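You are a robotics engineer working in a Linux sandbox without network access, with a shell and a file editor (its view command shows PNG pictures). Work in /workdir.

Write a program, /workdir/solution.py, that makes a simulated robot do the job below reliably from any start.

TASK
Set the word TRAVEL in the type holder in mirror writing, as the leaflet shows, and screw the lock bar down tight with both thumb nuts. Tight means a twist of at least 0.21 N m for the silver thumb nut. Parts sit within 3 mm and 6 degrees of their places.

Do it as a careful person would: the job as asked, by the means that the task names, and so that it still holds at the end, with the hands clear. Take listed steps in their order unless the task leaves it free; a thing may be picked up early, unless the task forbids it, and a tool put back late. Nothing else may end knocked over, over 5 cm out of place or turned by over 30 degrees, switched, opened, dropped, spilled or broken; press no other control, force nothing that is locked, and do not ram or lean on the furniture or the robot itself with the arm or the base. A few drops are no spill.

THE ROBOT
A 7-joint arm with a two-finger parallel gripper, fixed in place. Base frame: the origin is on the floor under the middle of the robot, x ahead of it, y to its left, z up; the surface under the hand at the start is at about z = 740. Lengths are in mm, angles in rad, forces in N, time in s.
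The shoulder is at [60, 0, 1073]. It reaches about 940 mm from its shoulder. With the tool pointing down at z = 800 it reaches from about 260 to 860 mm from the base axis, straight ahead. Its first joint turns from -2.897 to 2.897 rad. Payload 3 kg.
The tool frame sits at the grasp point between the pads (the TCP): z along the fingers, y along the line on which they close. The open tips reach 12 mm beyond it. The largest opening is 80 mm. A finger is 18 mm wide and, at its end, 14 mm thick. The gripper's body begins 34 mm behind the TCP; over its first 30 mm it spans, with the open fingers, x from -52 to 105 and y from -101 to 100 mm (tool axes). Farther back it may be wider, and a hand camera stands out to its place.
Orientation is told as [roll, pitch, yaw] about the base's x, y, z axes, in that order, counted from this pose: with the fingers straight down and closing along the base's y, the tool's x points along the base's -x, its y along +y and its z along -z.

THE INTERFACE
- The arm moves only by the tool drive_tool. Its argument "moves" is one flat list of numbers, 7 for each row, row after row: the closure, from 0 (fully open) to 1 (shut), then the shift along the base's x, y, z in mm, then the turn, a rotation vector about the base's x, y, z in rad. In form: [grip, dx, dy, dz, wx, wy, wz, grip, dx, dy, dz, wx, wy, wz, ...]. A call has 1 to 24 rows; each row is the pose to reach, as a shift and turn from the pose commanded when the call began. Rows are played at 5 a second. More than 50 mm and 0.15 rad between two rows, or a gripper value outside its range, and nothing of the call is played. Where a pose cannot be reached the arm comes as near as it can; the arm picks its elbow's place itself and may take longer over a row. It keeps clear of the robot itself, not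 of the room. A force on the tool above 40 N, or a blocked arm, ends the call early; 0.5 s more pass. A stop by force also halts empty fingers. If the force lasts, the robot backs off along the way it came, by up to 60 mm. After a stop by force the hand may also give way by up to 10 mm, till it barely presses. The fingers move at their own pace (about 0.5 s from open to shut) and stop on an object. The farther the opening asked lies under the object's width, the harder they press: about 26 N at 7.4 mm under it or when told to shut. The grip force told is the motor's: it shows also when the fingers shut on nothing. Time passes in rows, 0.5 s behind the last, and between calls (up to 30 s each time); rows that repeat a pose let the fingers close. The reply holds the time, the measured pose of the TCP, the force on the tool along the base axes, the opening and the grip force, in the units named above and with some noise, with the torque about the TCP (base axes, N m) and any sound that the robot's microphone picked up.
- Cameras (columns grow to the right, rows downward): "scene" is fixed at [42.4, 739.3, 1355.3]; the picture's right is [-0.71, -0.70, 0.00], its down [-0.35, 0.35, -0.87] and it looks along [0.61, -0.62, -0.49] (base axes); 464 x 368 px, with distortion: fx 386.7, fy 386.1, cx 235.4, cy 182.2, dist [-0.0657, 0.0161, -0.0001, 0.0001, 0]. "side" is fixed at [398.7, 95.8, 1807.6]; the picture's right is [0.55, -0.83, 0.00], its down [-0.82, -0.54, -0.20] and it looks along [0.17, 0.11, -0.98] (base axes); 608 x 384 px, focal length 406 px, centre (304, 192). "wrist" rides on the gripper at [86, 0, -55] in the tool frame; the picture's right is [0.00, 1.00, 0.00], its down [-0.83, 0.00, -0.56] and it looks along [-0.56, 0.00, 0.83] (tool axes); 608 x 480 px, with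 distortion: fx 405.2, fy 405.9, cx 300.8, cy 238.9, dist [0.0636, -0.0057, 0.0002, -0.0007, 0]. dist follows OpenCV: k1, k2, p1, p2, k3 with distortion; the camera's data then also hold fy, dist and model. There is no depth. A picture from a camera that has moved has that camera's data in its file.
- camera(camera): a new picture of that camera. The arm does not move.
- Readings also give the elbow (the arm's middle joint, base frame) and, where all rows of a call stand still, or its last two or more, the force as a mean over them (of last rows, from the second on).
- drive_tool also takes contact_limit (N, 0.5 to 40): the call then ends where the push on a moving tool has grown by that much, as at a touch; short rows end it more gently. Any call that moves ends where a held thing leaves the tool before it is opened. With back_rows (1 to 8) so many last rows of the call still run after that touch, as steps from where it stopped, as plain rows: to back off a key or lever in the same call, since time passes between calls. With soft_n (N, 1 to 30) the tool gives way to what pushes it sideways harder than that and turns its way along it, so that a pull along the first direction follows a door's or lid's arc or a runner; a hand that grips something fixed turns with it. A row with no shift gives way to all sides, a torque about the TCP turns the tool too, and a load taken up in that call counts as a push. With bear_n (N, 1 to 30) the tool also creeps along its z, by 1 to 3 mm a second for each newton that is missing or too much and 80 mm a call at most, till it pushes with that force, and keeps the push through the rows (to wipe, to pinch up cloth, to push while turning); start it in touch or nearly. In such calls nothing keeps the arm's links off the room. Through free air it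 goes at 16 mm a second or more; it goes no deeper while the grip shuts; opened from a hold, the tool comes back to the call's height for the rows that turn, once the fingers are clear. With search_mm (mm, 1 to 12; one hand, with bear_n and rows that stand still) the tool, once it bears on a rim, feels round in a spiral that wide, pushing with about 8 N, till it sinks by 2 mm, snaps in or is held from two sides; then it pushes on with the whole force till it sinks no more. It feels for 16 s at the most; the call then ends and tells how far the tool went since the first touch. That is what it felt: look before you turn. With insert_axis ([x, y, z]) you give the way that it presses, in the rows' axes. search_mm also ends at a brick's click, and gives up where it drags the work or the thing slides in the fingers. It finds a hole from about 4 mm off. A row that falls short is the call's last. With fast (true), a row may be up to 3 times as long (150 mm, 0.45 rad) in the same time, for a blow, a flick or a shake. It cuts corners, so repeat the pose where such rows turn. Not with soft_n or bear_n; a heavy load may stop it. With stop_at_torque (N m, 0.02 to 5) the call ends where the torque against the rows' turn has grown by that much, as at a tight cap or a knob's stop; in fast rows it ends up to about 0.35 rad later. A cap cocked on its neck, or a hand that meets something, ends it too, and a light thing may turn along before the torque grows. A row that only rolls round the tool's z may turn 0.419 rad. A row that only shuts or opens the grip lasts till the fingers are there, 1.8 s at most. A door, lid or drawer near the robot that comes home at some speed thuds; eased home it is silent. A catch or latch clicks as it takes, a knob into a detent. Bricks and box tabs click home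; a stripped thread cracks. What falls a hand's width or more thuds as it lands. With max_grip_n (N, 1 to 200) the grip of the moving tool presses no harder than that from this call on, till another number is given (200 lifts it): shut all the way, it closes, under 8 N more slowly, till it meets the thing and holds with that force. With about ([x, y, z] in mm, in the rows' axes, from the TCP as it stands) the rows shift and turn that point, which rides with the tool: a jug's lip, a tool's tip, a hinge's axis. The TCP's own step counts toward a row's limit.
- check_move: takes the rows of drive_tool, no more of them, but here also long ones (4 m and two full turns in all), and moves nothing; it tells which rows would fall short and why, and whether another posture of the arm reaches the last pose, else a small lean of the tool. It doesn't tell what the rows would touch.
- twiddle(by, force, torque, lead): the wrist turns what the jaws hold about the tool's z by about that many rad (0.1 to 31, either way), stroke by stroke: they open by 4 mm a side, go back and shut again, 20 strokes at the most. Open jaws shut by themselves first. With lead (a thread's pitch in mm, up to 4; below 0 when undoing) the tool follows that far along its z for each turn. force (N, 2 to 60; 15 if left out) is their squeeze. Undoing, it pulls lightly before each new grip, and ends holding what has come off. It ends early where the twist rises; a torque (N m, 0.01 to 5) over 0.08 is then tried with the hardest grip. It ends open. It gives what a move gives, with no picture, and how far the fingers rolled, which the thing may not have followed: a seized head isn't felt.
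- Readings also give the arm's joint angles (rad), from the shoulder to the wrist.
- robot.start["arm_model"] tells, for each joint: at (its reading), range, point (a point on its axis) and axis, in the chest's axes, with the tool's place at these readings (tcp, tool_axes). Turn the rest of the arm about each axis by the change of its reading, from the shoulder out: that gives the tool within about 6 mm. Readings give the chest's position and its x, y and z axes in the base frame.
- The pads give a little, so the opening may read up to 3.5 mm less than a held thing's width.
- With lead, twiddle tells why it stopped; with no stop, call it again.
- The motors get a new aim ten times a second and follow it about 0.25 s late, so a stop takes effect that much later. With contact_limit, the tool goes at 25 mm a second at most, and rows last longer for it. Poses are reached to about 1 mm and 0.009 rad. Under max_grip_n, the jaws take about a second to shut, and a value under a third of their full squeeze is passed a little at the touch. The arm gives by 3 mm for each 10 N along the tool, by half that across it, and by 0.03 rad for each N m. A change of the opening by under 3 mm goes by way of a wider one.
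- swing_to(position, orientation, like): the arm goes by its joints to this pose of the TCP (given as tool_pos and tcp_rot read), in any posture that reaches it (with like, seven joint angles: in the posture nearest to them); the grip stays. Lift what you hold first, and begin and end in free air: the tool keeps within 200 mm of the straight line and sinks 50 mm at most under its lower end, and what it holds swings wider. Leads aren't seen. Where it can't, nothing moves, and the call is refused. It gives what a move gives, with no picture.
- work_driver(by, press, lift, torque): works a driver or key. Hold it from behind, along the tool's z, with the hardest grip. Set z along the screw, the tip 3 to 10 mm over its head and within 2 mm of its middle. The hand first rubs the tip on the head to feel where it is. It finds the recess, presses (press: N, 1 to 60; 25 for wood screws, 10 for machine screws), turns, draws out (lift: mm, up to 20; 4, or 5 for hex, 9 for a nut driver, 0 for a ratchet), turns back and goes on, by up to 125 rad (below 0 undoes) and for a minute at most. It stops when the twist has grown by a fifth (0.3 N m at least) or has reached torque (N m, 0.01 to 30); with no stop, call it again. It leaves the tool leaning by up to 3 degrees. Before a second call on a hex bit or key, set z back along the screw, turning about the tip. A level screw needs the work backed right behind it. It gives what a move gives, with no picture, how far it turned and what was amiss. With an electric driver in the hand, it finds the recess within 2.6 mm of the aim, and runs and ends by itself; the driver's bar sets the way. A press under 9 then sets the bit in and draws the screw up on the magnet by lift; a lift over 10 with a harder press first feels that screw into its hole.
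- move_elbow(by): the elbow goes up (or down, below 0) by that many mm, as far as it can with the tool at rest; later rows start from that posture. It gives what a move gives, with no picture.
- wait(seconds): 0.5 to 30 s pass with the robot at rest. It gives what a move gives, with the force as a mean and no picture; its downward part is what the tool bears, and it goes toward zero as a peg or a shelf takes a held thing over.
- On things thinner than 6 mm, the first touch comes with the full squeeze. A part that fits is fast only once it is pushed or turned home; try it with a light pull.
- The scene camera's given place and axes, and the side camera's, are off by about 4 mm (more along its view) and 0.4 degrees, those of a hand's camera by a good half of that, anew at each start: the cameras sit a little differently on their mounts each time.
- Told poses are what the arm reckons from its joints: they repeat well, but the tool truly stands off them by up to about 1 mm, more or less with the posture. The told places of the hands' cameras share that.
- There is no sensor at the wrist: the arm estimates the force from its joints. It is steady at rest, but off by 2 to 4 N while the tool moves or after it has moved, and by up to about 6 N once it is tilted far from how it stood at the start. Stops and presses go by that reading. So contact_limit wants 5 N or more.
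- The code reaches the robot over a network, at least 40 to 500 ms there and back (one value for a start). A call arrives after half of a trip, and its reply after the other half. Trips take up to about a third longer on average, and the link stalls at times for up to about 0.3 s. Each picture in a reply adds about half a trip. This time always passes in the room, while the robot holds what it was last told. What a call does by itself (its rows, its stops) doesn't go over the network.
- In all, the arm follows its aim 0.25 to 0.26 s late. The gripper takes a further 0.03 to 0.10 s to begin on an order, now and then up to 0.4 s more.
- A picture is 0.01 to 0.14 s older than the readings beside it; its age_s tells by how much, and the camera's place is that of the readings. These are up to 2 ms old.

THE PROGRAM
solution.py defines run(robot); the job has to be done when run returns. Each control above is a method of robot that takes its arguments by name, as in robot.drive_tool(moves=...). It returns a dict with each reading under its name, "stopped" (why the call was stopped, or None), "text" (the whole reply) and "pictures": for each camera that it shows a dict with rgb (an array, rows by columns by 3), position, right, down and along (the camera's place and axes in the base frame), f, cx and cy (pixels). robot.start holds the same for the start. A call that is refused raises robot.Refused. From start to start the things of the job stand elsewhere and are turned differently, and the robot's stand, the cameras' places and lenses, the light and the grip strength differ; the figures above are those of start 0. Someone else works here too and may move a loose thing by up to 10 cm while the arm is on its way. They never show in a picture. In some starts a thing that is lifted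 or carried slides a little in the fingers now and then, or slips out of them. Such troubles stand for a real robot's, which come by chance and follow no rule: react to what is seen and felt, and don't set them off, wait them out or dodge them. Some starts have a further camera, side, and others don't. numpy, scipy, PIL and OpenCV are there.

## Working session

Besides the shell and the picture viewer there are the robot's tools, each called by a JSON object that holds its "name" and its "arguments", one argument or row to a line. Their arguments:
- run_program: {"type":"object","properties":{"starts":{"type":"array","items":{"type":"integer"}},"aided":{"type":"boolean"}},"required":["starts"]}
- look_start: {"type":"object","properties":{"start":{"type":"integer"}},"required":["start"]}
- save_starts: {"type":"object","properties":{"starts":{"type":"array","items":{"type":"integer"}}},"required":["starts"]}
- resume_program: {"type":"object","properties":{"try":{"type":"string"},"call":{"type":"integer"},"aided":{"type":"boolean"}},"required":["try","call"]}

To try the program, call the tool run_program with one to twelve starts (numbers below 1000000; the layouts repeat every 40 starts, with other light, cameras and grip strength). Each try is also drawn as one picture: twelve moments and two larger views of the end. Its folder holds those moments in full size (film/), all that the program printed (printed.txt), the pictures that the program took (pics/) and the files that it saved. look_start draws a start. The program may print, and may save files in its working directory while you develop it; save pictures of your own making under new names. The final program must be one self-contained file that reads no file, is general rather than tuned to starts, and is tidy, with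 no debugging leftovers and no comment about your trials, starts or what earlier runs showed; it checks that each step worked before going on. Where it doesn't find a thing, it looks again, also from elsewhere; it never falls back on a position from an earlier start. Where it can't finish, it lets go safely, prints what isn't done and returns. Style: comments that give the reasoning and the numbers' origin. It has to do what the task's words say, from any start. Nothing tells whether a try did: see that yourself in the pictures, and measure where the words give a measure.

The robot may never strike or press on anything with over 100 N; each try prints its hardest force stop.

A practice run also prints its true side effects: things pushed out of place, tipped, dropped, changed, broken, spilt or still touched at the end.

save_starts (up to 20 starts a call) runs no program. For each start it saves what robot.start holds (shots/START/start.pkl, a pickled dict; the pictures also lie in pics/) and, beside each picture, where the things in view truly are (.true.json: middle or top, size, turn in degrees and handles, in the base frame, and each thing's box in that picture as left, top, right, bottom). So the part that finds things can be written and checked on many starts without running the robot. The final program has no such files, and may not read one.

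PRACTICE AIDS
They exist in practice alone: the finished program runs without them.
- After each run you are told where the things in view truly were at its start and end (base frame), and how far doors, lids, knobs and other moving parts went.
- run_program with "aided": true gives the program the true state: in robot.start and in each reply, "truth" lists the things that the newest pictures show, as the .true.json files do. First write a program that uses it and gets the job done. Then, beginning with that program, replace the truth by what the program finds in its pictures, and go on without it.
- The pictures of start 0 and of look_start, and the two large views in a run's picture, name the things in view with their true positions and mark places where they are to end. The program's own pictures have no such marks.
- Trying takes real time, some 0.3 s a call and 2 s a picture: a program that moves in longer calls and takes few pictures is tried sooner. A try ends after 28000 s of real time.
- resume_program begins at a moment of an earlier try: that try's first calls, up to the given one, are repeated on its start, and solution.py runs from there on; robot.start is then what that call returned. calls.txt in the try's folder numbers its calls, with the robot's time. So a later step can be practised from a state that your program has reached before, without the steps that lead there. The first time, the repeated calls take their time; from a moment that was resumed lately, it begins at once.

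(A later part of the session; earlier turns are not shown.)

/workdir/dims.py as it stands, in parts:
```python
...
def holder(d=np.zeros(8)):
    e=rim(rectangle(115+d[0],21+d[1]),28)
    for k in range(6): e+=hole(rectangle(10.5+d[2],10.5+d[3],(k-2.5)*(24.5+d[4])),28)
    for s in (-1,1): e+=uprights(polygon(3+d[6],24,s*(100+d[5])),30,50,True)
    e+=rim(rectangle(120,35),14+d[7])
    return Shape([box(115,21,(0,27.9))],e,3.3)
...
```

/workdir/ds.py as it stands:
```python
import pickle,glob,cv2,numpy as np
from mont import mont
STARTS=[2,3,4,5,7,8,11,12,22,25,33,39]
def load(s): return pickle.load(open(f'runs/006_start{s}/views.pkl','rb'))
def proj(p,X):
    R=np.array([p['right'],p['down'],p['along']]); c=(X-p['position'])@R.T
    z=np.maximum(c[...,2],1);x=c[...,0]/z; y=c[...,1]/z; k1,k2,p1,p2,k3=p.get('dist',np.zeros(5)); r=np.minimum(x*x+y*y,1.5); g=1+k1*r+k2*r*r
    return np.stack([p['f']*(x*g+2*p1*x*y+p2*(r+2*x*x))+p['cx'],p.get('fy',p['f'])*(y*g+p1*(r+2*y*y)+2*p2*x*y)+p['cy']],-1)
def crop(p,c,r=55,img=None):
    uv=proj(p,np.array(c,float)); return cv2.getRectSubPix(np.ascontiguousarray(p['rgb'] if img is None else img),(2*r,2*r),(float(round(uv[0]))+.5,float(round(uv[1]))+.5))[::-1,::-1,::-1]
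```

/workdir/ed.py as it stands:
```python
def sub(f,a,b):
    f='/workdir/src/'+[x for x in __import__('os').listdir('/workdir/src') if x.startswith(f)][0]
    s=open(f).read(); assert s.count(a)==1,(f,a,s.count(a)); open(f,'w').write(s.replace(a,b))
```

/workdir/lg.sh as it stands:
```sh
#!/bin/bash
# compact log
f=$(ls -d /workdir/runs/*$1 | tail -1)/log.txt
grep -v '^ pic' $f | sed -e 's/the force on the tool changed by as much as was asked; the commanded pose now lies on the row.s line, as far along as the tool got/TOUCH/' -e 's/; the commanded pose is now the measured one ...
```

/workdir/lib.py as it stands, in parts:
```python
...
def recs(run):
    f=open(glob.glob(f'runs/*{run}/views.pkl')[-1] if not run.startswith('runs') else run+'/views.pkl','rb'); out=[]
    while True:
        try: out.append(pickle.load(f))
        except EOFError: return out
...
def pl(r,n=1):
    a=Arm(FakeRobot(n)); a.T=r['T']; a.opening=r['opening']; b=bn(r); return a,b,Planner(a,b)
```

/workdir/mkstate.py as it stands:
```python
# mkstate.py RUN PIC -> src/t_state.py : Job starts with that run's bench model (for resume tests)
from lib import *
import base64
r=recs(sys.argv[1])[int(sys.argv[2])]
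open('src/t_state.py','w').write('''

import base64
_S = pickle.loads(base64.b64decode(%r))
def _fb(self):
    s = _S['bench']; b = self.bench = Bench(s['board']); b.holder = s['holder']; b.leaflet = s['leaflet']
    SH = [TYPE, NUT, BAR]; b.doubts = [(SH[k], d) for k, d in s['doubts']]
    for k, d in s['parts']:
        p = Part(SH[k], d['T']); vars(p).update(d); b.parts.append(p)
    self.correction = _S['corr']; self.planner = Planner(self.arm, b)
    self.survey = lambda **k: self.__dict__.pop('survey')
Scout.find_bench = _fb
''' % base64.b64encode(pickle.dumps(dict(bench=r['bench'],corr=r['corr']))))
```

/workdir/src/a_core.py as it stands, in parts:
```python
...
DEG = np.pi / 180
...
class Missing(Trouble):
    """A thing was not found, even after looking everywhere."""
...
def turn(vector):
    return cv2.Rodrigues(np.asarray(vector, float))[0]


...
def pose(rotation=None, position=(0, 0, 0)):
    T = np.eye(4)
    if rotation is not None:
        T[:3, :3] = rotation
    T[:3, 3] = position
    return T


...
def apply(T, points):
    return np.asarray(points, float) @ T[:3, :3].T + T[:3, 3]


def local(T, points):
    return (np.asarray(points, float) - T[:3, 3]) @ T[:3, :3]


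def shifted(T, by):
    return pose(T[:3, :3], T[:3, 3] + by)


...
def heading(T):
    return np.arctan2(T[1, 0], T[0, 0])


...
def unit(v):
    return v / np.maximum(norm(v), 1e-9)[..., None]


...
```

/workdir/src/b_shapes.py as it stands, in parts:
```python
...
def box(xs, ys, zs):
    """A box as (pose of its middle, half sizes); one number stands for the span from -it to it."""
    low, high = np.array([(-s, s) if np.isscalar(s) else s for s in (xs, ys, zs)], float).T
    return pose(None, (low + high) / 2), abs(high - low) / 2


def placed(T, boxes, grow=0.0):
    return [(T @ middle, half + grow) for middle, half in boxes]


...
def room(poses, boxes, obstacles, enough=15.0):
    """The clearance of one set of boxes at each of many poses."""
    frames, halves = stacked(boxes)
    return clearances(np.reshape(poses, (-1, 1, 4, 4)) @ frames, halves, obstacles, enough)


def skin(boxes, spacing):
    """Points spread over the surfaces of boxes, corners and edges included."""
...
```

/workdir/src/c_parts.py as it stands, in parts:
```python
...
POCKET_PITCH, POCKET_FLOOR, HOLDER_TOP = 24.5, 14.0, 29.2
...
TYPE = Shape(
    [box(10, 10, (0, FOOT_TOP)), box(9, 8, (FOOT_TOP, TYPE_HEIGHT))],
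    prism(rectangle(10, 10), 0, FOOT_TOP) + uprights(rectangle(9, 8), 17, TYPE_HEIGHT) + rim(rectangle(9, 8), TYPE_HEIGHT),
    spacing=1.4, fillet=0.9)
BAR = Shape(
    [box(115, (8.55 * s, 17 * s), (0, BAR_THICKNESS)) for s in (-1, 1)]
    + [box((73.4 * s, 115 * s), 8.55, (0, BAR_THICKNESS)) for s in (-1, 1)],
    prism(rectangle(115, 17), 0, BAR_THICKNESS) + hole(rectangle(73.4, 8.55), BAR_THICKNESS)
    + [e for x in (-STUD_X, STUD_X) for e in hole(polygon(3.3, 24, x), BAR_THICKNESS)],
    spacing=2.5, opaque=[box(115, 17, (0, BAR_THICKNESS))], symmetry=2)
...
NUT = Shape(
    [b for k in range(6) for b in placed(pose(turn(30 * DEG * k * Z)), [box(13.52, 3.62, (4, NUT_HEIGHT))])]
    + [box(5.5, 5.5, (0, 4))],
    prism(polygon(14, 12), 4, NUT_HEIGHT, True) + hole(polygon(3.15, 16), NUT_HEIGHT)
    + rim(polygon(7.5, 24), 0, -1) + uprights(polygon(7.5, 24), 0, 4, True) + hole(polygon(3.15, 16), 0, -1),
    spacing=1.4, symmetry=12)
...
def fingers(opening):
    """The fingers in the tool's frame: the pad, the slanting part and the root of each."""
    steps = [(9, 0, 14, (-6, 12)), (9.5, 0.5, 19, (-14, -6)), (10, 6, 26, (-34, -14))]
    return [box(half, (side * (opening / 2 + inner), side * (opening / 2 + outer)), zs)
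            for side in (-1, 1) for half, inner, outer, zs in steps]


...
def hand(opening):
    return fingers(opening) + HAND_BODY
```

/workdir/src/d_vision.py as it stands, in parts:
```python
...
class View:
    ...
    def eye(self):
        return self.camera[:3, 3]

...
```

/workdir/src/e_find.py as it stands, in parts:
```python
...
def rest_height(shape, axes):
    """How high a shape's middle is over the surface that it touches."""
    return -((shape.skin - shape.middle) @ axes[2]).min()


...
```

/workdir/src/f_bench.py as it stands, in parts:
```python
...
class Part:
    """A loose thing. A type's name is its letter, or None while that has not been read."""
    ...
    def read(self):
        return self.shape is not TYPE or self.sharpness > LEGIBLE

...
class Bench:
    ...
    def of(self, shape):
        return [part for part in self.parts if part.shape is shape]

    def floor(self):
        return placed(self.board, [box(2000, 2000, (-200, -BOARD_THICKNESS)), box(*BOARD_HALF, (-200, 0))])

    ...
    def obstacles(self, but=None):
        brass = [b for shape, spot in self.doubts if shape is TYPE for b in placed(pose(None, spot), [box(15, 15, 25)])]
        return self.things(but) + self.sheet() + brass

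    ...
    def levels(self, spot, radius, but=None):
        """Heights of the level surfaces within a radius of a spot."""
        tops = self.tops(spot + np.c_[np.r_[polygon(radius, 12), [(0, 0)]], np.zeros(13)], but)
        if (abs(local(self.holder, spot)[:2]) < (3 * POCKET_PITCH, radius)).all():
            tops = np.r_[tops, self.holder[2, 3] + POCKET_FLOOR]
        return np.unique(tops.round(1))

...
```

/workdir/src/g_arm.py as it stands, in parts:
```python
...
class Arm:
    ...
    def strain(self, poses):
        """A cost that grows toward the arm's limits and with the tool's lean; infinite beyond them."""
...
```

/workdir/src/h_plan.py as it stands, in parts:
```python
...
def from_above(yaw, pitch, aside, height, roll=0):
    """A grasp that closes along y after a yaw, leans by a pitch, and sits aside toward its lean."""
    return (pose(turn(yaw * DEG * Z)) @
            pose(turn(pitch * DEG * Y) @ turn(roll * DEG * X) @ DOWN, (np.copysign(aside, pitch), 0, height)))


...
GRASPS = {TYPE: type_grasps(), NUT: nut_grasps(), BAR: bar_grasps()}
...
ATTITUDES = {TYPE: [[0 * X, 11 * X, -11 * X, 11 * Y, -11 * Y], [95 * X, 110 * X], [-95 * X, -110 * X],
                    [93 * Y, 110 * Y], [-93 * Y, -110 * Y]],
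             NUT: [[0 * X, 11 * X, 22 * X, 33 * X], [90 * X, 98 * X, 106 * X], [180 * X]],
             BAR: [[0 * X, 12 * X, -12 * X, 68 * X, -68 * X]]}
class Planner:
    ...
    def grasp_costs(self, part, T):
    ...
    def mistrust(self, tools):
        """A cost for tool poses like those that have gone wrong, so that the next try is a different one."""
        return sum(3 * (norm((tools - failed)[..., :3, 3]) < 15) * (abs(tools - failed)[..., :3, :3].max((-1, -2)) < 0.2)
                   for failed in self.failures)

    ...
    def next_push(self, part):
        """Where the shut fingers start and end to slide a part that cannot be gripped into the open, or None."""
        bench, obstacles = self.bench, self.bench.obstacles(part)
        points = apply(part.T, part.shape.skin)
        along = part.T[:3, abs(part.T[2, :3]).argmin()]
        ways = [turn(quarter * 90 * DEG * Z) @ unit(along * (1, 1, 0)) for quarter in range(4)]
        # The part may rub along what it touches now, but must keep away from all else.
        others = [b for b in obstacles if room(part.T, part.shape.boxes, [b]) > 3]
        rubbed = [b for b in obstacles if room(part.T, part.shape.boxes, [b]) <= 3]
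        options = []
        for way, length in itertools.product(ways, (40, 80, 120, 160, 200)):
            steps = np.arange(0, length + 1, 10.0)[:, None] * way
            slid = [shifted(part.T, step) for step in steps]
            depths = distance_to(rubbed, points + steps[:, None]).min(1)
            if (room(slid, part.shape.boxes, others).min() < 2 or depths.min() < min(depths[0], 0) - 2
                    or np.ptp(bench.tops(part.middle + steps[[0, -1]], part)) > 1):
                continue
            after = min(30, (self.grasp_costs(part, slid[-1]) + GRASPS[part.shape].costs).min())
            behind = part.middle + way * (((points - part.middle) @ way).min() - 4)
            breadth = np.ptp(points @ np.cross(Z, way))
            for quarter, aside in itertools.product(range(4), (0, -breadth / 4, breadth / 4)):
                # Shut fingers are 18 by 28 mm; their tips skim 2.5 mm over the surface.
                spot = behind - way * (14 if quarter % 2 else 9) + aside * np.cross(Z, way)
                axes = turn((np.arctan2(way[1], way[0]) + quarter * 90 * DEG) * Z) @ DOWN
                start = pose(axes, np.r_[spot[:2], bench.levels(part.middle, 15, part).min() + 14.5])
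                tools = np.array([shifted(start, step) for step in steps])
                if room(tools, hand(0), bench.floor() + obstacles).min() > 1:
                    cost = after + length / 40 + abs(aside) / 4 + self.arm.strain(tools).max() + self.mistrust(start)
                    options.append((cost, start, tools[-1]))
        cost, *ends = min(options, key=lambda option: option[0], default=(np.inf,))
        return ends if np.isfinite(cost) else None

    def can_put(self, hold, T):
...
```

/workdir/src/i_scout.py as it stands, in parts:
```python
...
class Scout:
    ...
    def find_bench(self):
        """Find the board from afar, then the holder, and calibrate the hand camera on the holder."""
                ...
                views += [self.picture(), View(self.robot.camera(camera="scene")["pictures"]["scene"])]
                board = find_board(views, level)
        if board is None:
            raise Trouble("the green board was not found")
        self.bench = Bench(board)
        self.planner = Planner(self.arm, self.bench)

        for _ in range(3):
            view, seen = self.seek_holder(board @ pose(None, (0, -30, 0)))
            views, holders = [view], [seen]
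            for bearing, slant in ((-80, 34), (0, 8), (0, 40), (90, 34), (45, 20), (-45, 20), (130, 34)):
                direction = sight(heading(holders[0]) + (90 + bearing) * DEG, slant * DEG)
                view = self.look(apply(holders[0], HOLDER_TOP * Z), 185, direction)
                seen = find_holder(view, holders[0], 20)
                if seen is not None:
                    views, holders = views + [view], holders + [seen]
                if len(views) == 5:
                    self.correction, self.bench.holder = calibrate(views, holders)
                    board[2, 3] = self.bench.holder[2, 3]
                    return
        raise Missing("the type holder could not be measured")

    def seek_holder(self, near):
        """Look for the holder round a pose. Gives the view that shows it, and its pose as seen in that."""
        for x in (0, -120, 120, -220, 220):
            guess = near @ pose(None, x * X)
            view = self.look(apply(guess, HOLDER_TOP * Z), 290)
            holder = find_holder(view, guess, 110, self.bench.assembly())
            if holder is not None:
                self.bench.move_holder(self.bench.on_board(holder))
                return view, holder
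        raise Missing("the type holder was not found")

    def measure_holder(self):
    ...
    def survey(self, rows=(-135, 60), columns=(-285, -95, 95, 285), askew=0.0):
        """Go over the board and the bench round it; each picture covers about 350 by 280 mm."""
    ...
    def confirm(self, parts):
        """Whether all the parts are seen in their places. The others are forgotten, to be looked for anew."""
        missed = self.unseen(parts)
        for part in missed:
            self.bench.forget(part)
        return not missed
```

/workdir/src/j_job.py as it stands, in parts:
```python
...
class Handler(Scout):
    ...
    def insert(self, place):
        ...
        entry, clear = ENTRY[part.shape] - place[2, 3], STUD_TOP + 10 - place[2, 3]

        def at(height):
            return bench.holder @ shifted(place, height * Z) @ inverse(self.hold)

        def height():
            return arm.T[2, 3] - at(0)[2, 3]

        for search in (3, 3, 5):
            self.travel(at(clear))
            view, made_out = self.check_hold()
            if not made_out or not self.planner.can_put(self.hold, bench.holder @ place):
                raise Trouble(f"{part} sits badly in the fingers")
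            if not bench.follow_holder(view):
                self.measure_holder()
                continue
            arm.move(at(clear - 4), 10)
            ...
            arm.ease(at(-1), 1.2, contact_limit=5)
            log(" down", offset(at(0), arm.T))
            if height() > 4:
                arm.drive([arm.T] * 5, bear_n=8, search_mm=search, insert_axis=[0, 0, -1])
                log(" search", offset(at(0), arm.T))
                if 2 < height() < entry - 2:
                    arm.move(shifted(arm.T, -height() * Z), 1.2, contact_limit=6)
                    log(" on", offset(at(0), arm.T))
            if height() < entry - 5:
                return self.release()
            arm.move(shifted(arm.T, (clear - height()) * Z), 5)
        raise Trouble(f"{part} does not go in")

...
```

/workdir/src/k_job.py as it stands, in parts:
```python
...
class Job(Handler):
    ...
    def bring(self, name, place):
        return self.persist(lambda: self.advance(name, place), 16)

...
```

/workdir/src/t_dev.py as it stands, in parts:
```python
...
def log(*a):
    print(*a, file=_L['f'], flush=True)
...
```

View /workdir/v/a.png

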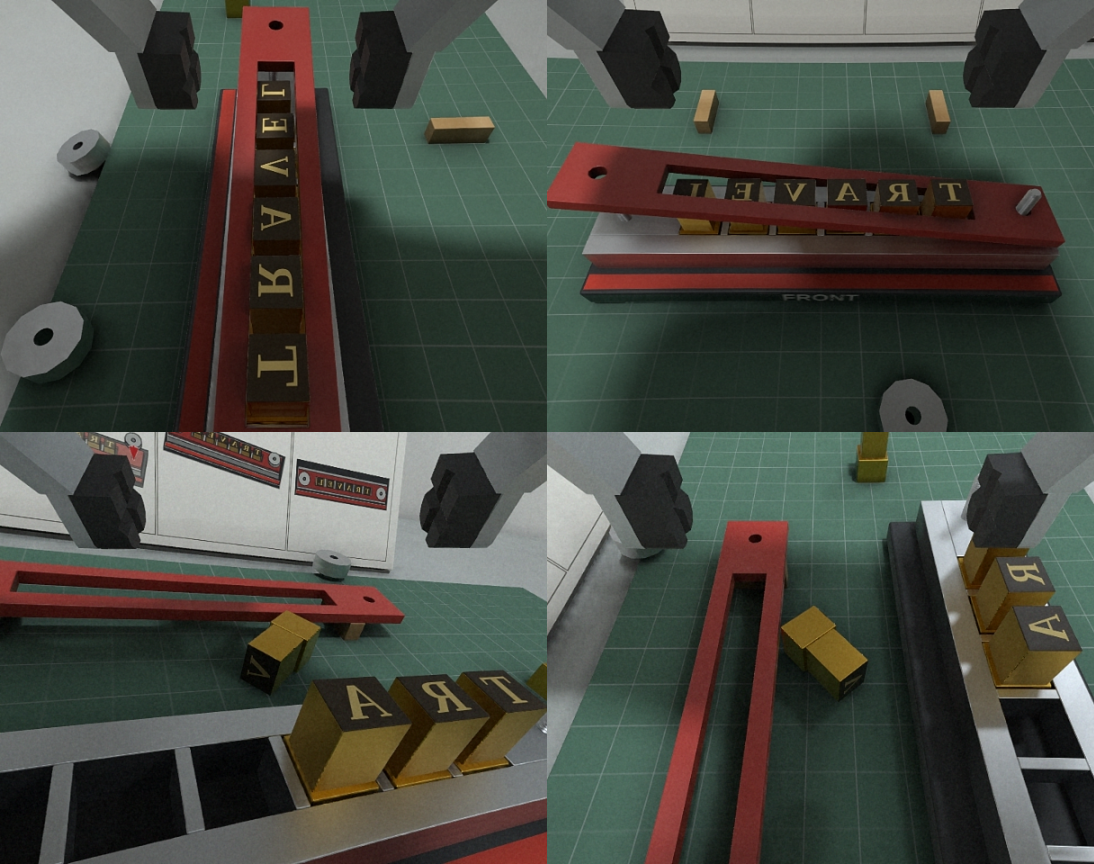

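```bash
cd /workdir && cat > q.py <<'EOF'
from ed import sub
sub('c_','''measured in the scene camera, with 2.5 mm to spare.
HAND_BODY = placed(np.eye(4), [box((-25, 22), 102, (-110, -34)),''','''measured in the scene camera, with 2.5 mm to spare.
# The body's front is known to be at 34 mm and gets only 1 mm, to pass over the holder's types.
HAND_BODY = placed(np.eye(4), [box((-25, 22), 102, (-110, -35.5)),''')
sub('h_','''18.0 if yaw % 180 else 16.0, 3, False) for aside in (4, 9)]''','''18.0 if yaw % 180 else 16.0, cost, False)
                     for aside, cost in ((4, 3), (9, 3), (11, 4), (13, 6))]''')
sub('h_','''        ways = [turn(quarter * 90 * DEG * Z) @ unit(along * (1, 1, 0)) for quarter in range(4)]
''','''        ways = [turn(quarter * 90 * DEG * Z) @ unit(way * (1, 1, 0))
                for way in (along, bench.holder[:3, 0]) for quarter in range(4)]
''')
EOF
python3 q.py; cat > mc.py <<'EOF'
# Monte Carlo: random dropped parts near the holder; is there a grasp or a push?
from lib import *
kind=sys.argv[1]; N=int(sys.argv[2]); rng=np.random.default_rng(1)
R=recs('030_start35'); i=[k for k,r in enumerate(R) if r['bench'] and sum(d['place'] is not None for _,d in r['bench']['parts'])==(7 if kind=='nut' else 6)][0]
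a,b,P=pl(R[i],35); shape=dict(type=TYPE,nut=NUT,bar=BAR)[kind]
if kind=='bar': b.parts=[p for p in b.parts if p.shape is not BAR]
res={}
n=0
while n<N:
    att=ATTITUDES[shape][rng.integers(len(ATTITUDES[shape]))][0]
    if kind=='type' and rng.random()<.05: att=180*X
    axes=turn(rng.uniform(0,7)*Z)@turn(att*DEG)
    spot=apply(b.board,(rng.uniform(-150,150),rng.uniform(-110,135),0))
    T=pose(axes,spot-axes@shape.middle+rest_height(shape,axes)*Z)
    if room(T,shape.boxes,b.obstacles())[0]<0: continue
    n+=1; p=Part(shape,T,'x'); b.parts.append(p)
    c=(P.grasp_costs(p,T)+GRASPS[shape].costs).min()
    r='easy' if c<6 else 'hard' if np.isfinite(c) else 'push' if P.next_push(p) else 'NONE'
    if r=='NONE': print(local(b.board,spot).round(),att,round((heading(T)-heading(b.board))/DEG))
    res[r]=res.get(r,0)+1; b.parts.remove(p)
print(kind,res)
EOF
(timeout 250 python3 mc.py type 500 | tail -12) & (timeout 250 python3 mc.py nut 400 | tail -12; timeout 250 python3 mc.py bar 100 | tail -12); wait
```

```text
[ 47. 114.   0.] [90.  0.  0.] 85
[-101.   70.    0.] [90.  0.  0.] -62
[-48. 128.   0.] [90.  0.  0.] -89
[-82.  99.   0.] [90.  0.  0.] 149
[-148.   85.    0.] [90.  0.  0.] 141
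[-87. 108.   0.] [90.  0.  0.] 141
[ 81. 109.   0.] [90.  0.  0.] -65
[-53.  76.   0.] [180.   0.   0.] 132
[-101.   71.    0.] [180.   0.   0.] -47
[-58.  92.   0.] [90.  0.  0.] 42
[-53. 107.   0.] [90.  0.  0.] 267
nut {'NONE': 24, 'easy': 297, 'hard': 55, 'push': 24}
[-121.  134.    0.] [95.  0.  0.] 53
[-73. 105.   0.] [ -0. -93.  -0.] 8
[127.  71.   0.] [ -0. -93.  -0.] -82
[-113.  125.    0.] [ 0. 93.  0.] 179
[-62. 126.   0.] [95.  0.  0.] 122
[ 85. 124.   0.] [95.  0.  0.] 261
[-31. 105.   0.] [ -0. -93.  -0.] 190
[ 45. 135.   0.] [-95.  -0.  -0.] -87
[-117.   97.    0.] [-95.  -0.  -0.] 100
[ -2. 117.   0.] [95.  0.  0.] 118
[ 68. 120.   0.] [95.  0.  0.] 252
type {'hard': 64, 'easy': 363, 'push': 23, 'NONE': 50}
[ -4. 130.   0.] [0. 0. 0.] 202
[-31. 121.   0.] [0. 0. 0.] 214
[-65.  92.   0.] [0. 0. 0.] 197
[-87. 133.   0.] [0. 0. 0.] 127
[-139.   79.    0.] [0. 0. 0.] 185
[-62. 124.   0.] [0. 0. 0.] 188
bar {'hard': 65, 'easy': 7, 'NONE': 6, 'push': 22}
```

```bash
cd /workdir && cat > q.py <<'EOF'
from ed import sub
s=open('src/h_plan.py').read()
a=s.index('            for quarter, aside in itertools.product(range(4), (0, -breadth'); b=s.index('        cost, *ends = min(options')
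sub('h_',s[a:b],'''            behind[2] = bench.levels(part.middle, 15, part).min() + 2.5  # the tips skim over the surface
            for yaw, pitch, aside in itertools.product(range(0, 360, 45), (0, -15, 15, -30, 30), (0, -0.25, 0.25)):
                axes = from_above(np.arctan2(way[1], way[0]) / DEG + yaw, pitch, 0, 0)[:3, :3]
                front, low = (tips @ axes.T @ way).max(), (tips @ axes[2]).min()
                start = pose(axes, behind - front * way - low * Z + aside * breadth * np.cross(Z, way))
                tools = np.array([shifted(start, step) for step in steps])
                cost = (after + length / 40 + abs(aside) * breadth / 4 + yaw % 90 / 15
                        + self.arm.strain(tools).max() + self.mistrust(start))
                if cost < least and room(tools, hand(0), bench.floor() + obstacles).min() > 1:
                    least, ends = cost, (start, tools[-1])
''')
sub('h_','''        cost, *ends = min(options, key=lambda option: option[0], default=(np.inf,))
        return ends if np.isfinite(cost) else None
''','''        return ends
''')
sub('h_','''        options = []
        for way, length in itertools.product(ways, (40, 80, 120, 160, 200)):''','''        tips, least, ends = skin(fingers(0)[::3], np.inf), np.inf, None
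        for length, way in itertools.product((20, 40, 80, 120, 160, 200), ways):''')
EOF
python3 q.py; sed -i "s/if r=='NONE': print(\(.*\))$/if r=='NONE': print(*local(b.board,spot).round()[:2].astype(int),*att[:2].astype(int),round((heading(T)-heading(b.board))\/DEG),end=' | ')/" mc.py; (time timeout 500 python3 mc.py type 500) & (timeout 250 python3 mc.py nut 400; timeout 250 python3 mc.py bar 100); wait
```

```text
-87 133 90 0 127 | -103 128 90 0 119 | -54 131 90 0 -46 | -48 128 90 0 -89 | 81 109 90 0 -65 | nut {'push': 43, 'easy': 297, 'hard': 55, 'NONE': 5}
-106 128 95 0 96 | -71 127 95 0 -85 | -112 129 0 -93 -44 | 136 92 0 -93 242 | -91 129 95 0 51 | -142 129 0 0 147 | -1 127 -95 0 102 | -61 128 0 -93 32 | -2 130 -95 0 100 | 35 134 -95 0 61 | -13 133 95 0 265 | -116 130 -95 0 105 | 82 114 0 93 203 | -91 131 95 0 241 | 63 128 -95 0 -67 | -59 130 0 -93 214 | -121 134 95 0 53 | 127 71 0 -93 -82 | -62 126 95 0 122 | 45 135 -95 0 -87 | 68 120 95 0 252 | type {'hard': 64, 'easy': 363, 'push': 52, 'NONE': 21}
-87 133 0 0 127 | bar {'hard': 65, 'easy': 7, 'push': 27, 'NONE': 1}
real	1m20.672s
user	1m20.017s
sys	0m0.052s
```

```bash
cd /workdir && cat > q.py <<'EOF'
from ed import sub
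sub('j_','for search in (3, 3, 5):','for search in (3, 3, 4, 5):')
sub('j_','''            if height() < entry - 5:
''','''            # A type or nut that has entered its guides drops home by itself, but the bar may hang on one stud.
            if height() < (3 if part.shape is BAR else entry - 5):
''')
sub('i_','''            view, seen = self.seek_holder(board @ pose(None, (0, -30, 0)))
            views, holders = [view], [seen]
''','''            view, seen = self.seek_holder(board @ pose(None, (0, -30, 0)))
            if seen is None:
                continue
            views, holders = [view], [seen]
''')
sub('i_','''Gives the view that shows it, and its pose as seen in that."""''','''Gives the last view, and its pose as seen in that or None."""''')
sub('i_','''                return view, holder
        raise Missing("the type holder was not found")
''','''                break
        return view, holder
''')
sub('i_','raise Missing("the type holder could not be measured")','raise Missing("the type holder was not found")')
EOF
python3 q.py; grep '^ pic 6[123] ' runs/030_start32/log.txt; python3 mkstate.py 030_start32 62; cat > src/t_x1.py <<'EOF'


def _w(self):
    self.find_bench(); self.survey()
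    log(self.confirm(self.bench.of(BAR)))
    self.bring("bar", pose(None, HOLDER_TOP * Z))
Job.work = _w
EOF
./build.sh dev state x1
```

```text
 pic 61 #315
 pic 62 #325
 pic 63 #329
2128 solution.py
```

```bash
cd /workdir && ls && ls src && wc -l src/*.py && cat src/t_x1.py
```

```text
base.py
bd.py
build.sh
cal.pkl
dims.py
dims2.py
dims3.py
dims4.py
dims5.py
dm.py
ds.py
dv.py
ed.py
geo0.py
gl.py
glyph_art.txt
glyphs.pkl
h.py
keep_018.py
keep_028.py
lg.sh
lib.py
mc.py
mkstate.py
mont.py
ny.py
patches.pkl
patches2.pkl
pics
pv.py
q.py
q2.py
runs
shots
sm.sh
solution.py
src
start0
summ.py
summ.txt
t1.py
t2.py
t3.py
t4.py
th.py
v
a_core.py
b_shapes.py
c_parts.py
d_vision.py
e_find.py
f_bench.py
g_arm.py
h_plan.py
i_scout.py
j_job.py
k_job.py
t_dev.py
t_state.py
t_survey.py
t_x1.py
   113 src/a_core.py
   123 src/b_shapes.py
   113 src/c_parts.py
   166 src/d_vision.py
   309 src/e_find.py
   394 src/f_bench.py
    97 src/g_arm.py
   250 src/h_plan.py
   170 src/i_scout.py
   200 src/j_job.py
   108 src/k_job.py
    66 src/t_dev.py
    12 src/t_state.py
    40 src/t_survey.py
     7 src/t_x1.py
  2168 total


def _w(self):
    self.find_bench(); self.survey()
    log(self.confirm(self.bench.of(BAR)))
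    self.bring("bar", pose(None, HOLDER_TOP * Z))
Job.work = _w
```

{"name": "resume_program", "arguments": {
  "try": "030_start32",
  "call": 325,
  "aided": true
}}

```text
start 32: the program ran to its end; ended at 802 s after 92 calls; force stops 0; side effects: none; picture: runs/031_start32/film.png
truly, at the start (base frame, mm): brass letter v type middle [528.0, 63.0, 750.0], turned 176.0 degrees; brass letter e type middle [748.0, 504.0, 769.0], turned -83.0 degrees; brass letter t type middle [840.0, 321.0, 769.0], turned 36.0 degrees; brass letter a type middle [823.0, 58.0, 769.0], turned -58.0 degrees; brass letter l type middle [615.0, -44.0, 769.0], turned 61.0 degrees; brass letter r type middle [766.0, -94.0, 769.0], turned 7.0 degrees; lock bar middle [775.0, 170.0, 765.0], turned -90.0 degrees; silver thumb nut middle [552.0, 246.0, 749.0], turned -138.0 degrees; silver thumb nut middle [577.0, 131.0, 757.0], turned -125.0 degrees; type holder middle [665.0, 170.0, 776.0], turned -90.0 degrees; green project board middle [705.0, 170.0, 751.0], turned -90.0 degrees; brass letter f type middle [705.0, -20.0, 769.0], turned -90.0 degrees
truly, at the end (base frame, mm): brass letter v type middle [665.0, 182.0, 783.0], turned -90.0 degrees; brass letter e type middle [665.0, 207.0, 783.0], turned -90.0 degrees; brass letter t type middle [665.0, 109.0, 783.0], turned -90.0 degrees; brass letter a type middle [665.0, 158.0, 783.0], turned -90.0 degrees; brass letter l type middle [665.0, 231.0, 783.0], turned -90.0 degrees; brass letter r type middle [665.0, 133.0, 783.0], turned -90.0 degrees; lock bar middle [665.0, 170.0, 783.0], turned -90.0 degrees; silver thumb nut middle [552.0, 246.0, 749.0], turned -138.0 degrees; silver thumb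 nut middle [577.0, 131.0, 757.0], turned -125.0 degrees; type holder middle [665.0, 170.0, 776.0], turned -90.0 degrees; green project board middle [705.0, 170.0, 751.0], turned -90.0 degrees; brass letter f type middle [705.0, -20.0, 769.0], turned -90.0 degrees; brass letter k type middle [635.0, 420.0, 769.0], turned -90.0 degrees; journal title leaflet middle [977.0, 133.0, 873.0], turned -90.0 degrees
TRAVEL is set, and both thumb nuts hold the lock bar down tight.
```

```bash
cd /workdir && ./lg.sh 031_start32 | tail -80
```

```text
holder [-0.731 0.296 -0.29 0. -0. 0.001] 0.69
 in_place the bar [-0.052 0.598 9.893 -0. 0.003 -0.012] 0.69 
holder [-0.123 -0.323 -0.293 0. -0. -0. ] 0.54
holder [ 0.298 -0.012 -0.431 0. -0. -0.001] 0.52
holder [-0.148 -0.423 -0.02 0. -0. 0. ] 0.53
False
==== bring bar
inspect
 update [9, 10] 2.5s ['nut@[577.6 131. 757.2] t0 y9 s0.0'] [] doubts [('N', 910, 231, 754), ('N', 901, 329, 754), ('N', 880, 256, 754)]
survey
 update [11, 12, 13, 14, 15, 16, 17, 18] 10.5s ['F@[705.2 -20.7 768.9] t0 y-89 s1.8', 'K@[635.8 420.1 768.9] t0 y-90 s1.2', '+bar@[666.1 169. 796.5] t7 y89 s0.0'] [] doubts [('N', 881, 158, 754), ('N', 881, -57, 754), ('N', 881, 218, 754), ('N', 881, 269, 754), ('N', 882, 65, 754), ('N', 881, 307, 754)]
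plan 0.1s bar@[666.1 169. 796.5] t7 y89 s0.0 k 340 final at [ 0. 0. 10.5] lean 7->0 cost 0.1 [536.811 0.548 -1.344]
 update [19] 1.4s ['nut@[553.5 244.5 749.1] t19 y-99 s0.0', 'bar@[665.6 169.8 796.8] t7 y89 s0.0'] [] doubts [('N', 881, 158, 754), ('N', 881, -57, 754), ('N', 881, 218, 754), ('N', 881, 269, 754), ('N', 882, 65, 754), ('N', 881, 307, 754), ('N', 632, 278, 764)]
hold [-0.846 0.988 -0.29 -0.004 0.001 -0.003] 0.7 opening 33.3
holder [ 0.563 -0.604 0.202 0. 0. -0.002] 0.9
 off [ 0.169 -0.02 -0.534 0.004 -0.001 -0.005]
 #73 drive_tool {'contact_limit': 5} | stopped in row 7: TOUCH | time: 774.8 ; tool_pos: [666.2, 167.8, 811.2] ; ft_force: [0.0, 1.2, -1.3] ; torque: [-0.15, -0.11, 0.11] ; gripper_width: 33.3 ; grasp_force: 37.6
 down [ 0.092 -0.553 -21.831 0.004 -0.001 -0.005]
 #74 drive_tool {'bear_n': 8, 'search_mm': 3, 'insert_axis': [0, 0, -1]} | stopped in row 5: it sank and bears again, or is held from two sides | time: 780.4 ; tool_pos: [665.3, 171.1, 792.6] ; ft_force: [0.9, -0.6, -0.4] ; mean force: [0.36, 0.05, 3.89] ; torque: [0.23, -0.14, 0.08] ; gripper_width: 33.3 ; grasp_force: 38.1 ; t
 search [-3.133 0.495 -3.226 -0.004 0.006 -0.004]
 #75 drive_tool {'contact_limit': 6} | stopped in row 3: TOUCH | time: 782.0 ; tool_pos: [665.3, 171.0, 792.6] ; ft_force: [0.3, -1.5, 1.6] ; torque: [0.22, -0.15, 0.09] ; gripper_width: 33.3 ; grasp_force: 38.0
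 on [-3.033 0.494 -3.226 -0.004 0.006 -0.004]
hold [ 0.019 -0.496 1.465 -0.001 0.001 -0.001] 0.74 opening 33.3
holder [ 0.354 -0.156 0.101 0. 0. 0.004] 0.84
 off [ 0.734 0.016 0.526 0.002 -0.007 -0.004]
 #83 drive_tool {'contact_limit': 5} | stopped in row 8: TOUCH | time: 792.2 ; tool_pos: [665.6, 167.2, 810.8] ; ft_force: [-0.1, 1.0, 0.2] ; torque: [-0.23, -0.2, -0.05] ; gripper_width: 33.3 ; grasp_force: 37.9
 down [ 0.344 -0.629 -19.869 0.003 -0.003 -0.004]
 #84 drive_tool {'bear_n': 8, 'search_mm': 3, 'insert_axis': [0, 0, -1]} | stopped in row 5: it sank and bears again, or is held from two sides | time: 798.0 ; tool_pos: [665.5, 170.1, 792.6] ; ft_force: [0.5, 0.5, -2.2] ; mean force: [0.95, 0.27, 4.34] ; torque: [0.1, -0.1, 0.19] ; gripper_width: 33.3 ; grasp_force: 38.3 ; the 
 search [-2.476 -0.381 -1.657 -0.005 -0.031 0.002]
holder [-1.269 0.268 -0.82 0. -0. -0.003] 0.95
 in_place the bar [-0.088 -0.036 -0.122 0.001 0.001 -0.001] 1.0 
END cpu 37.495589777
```

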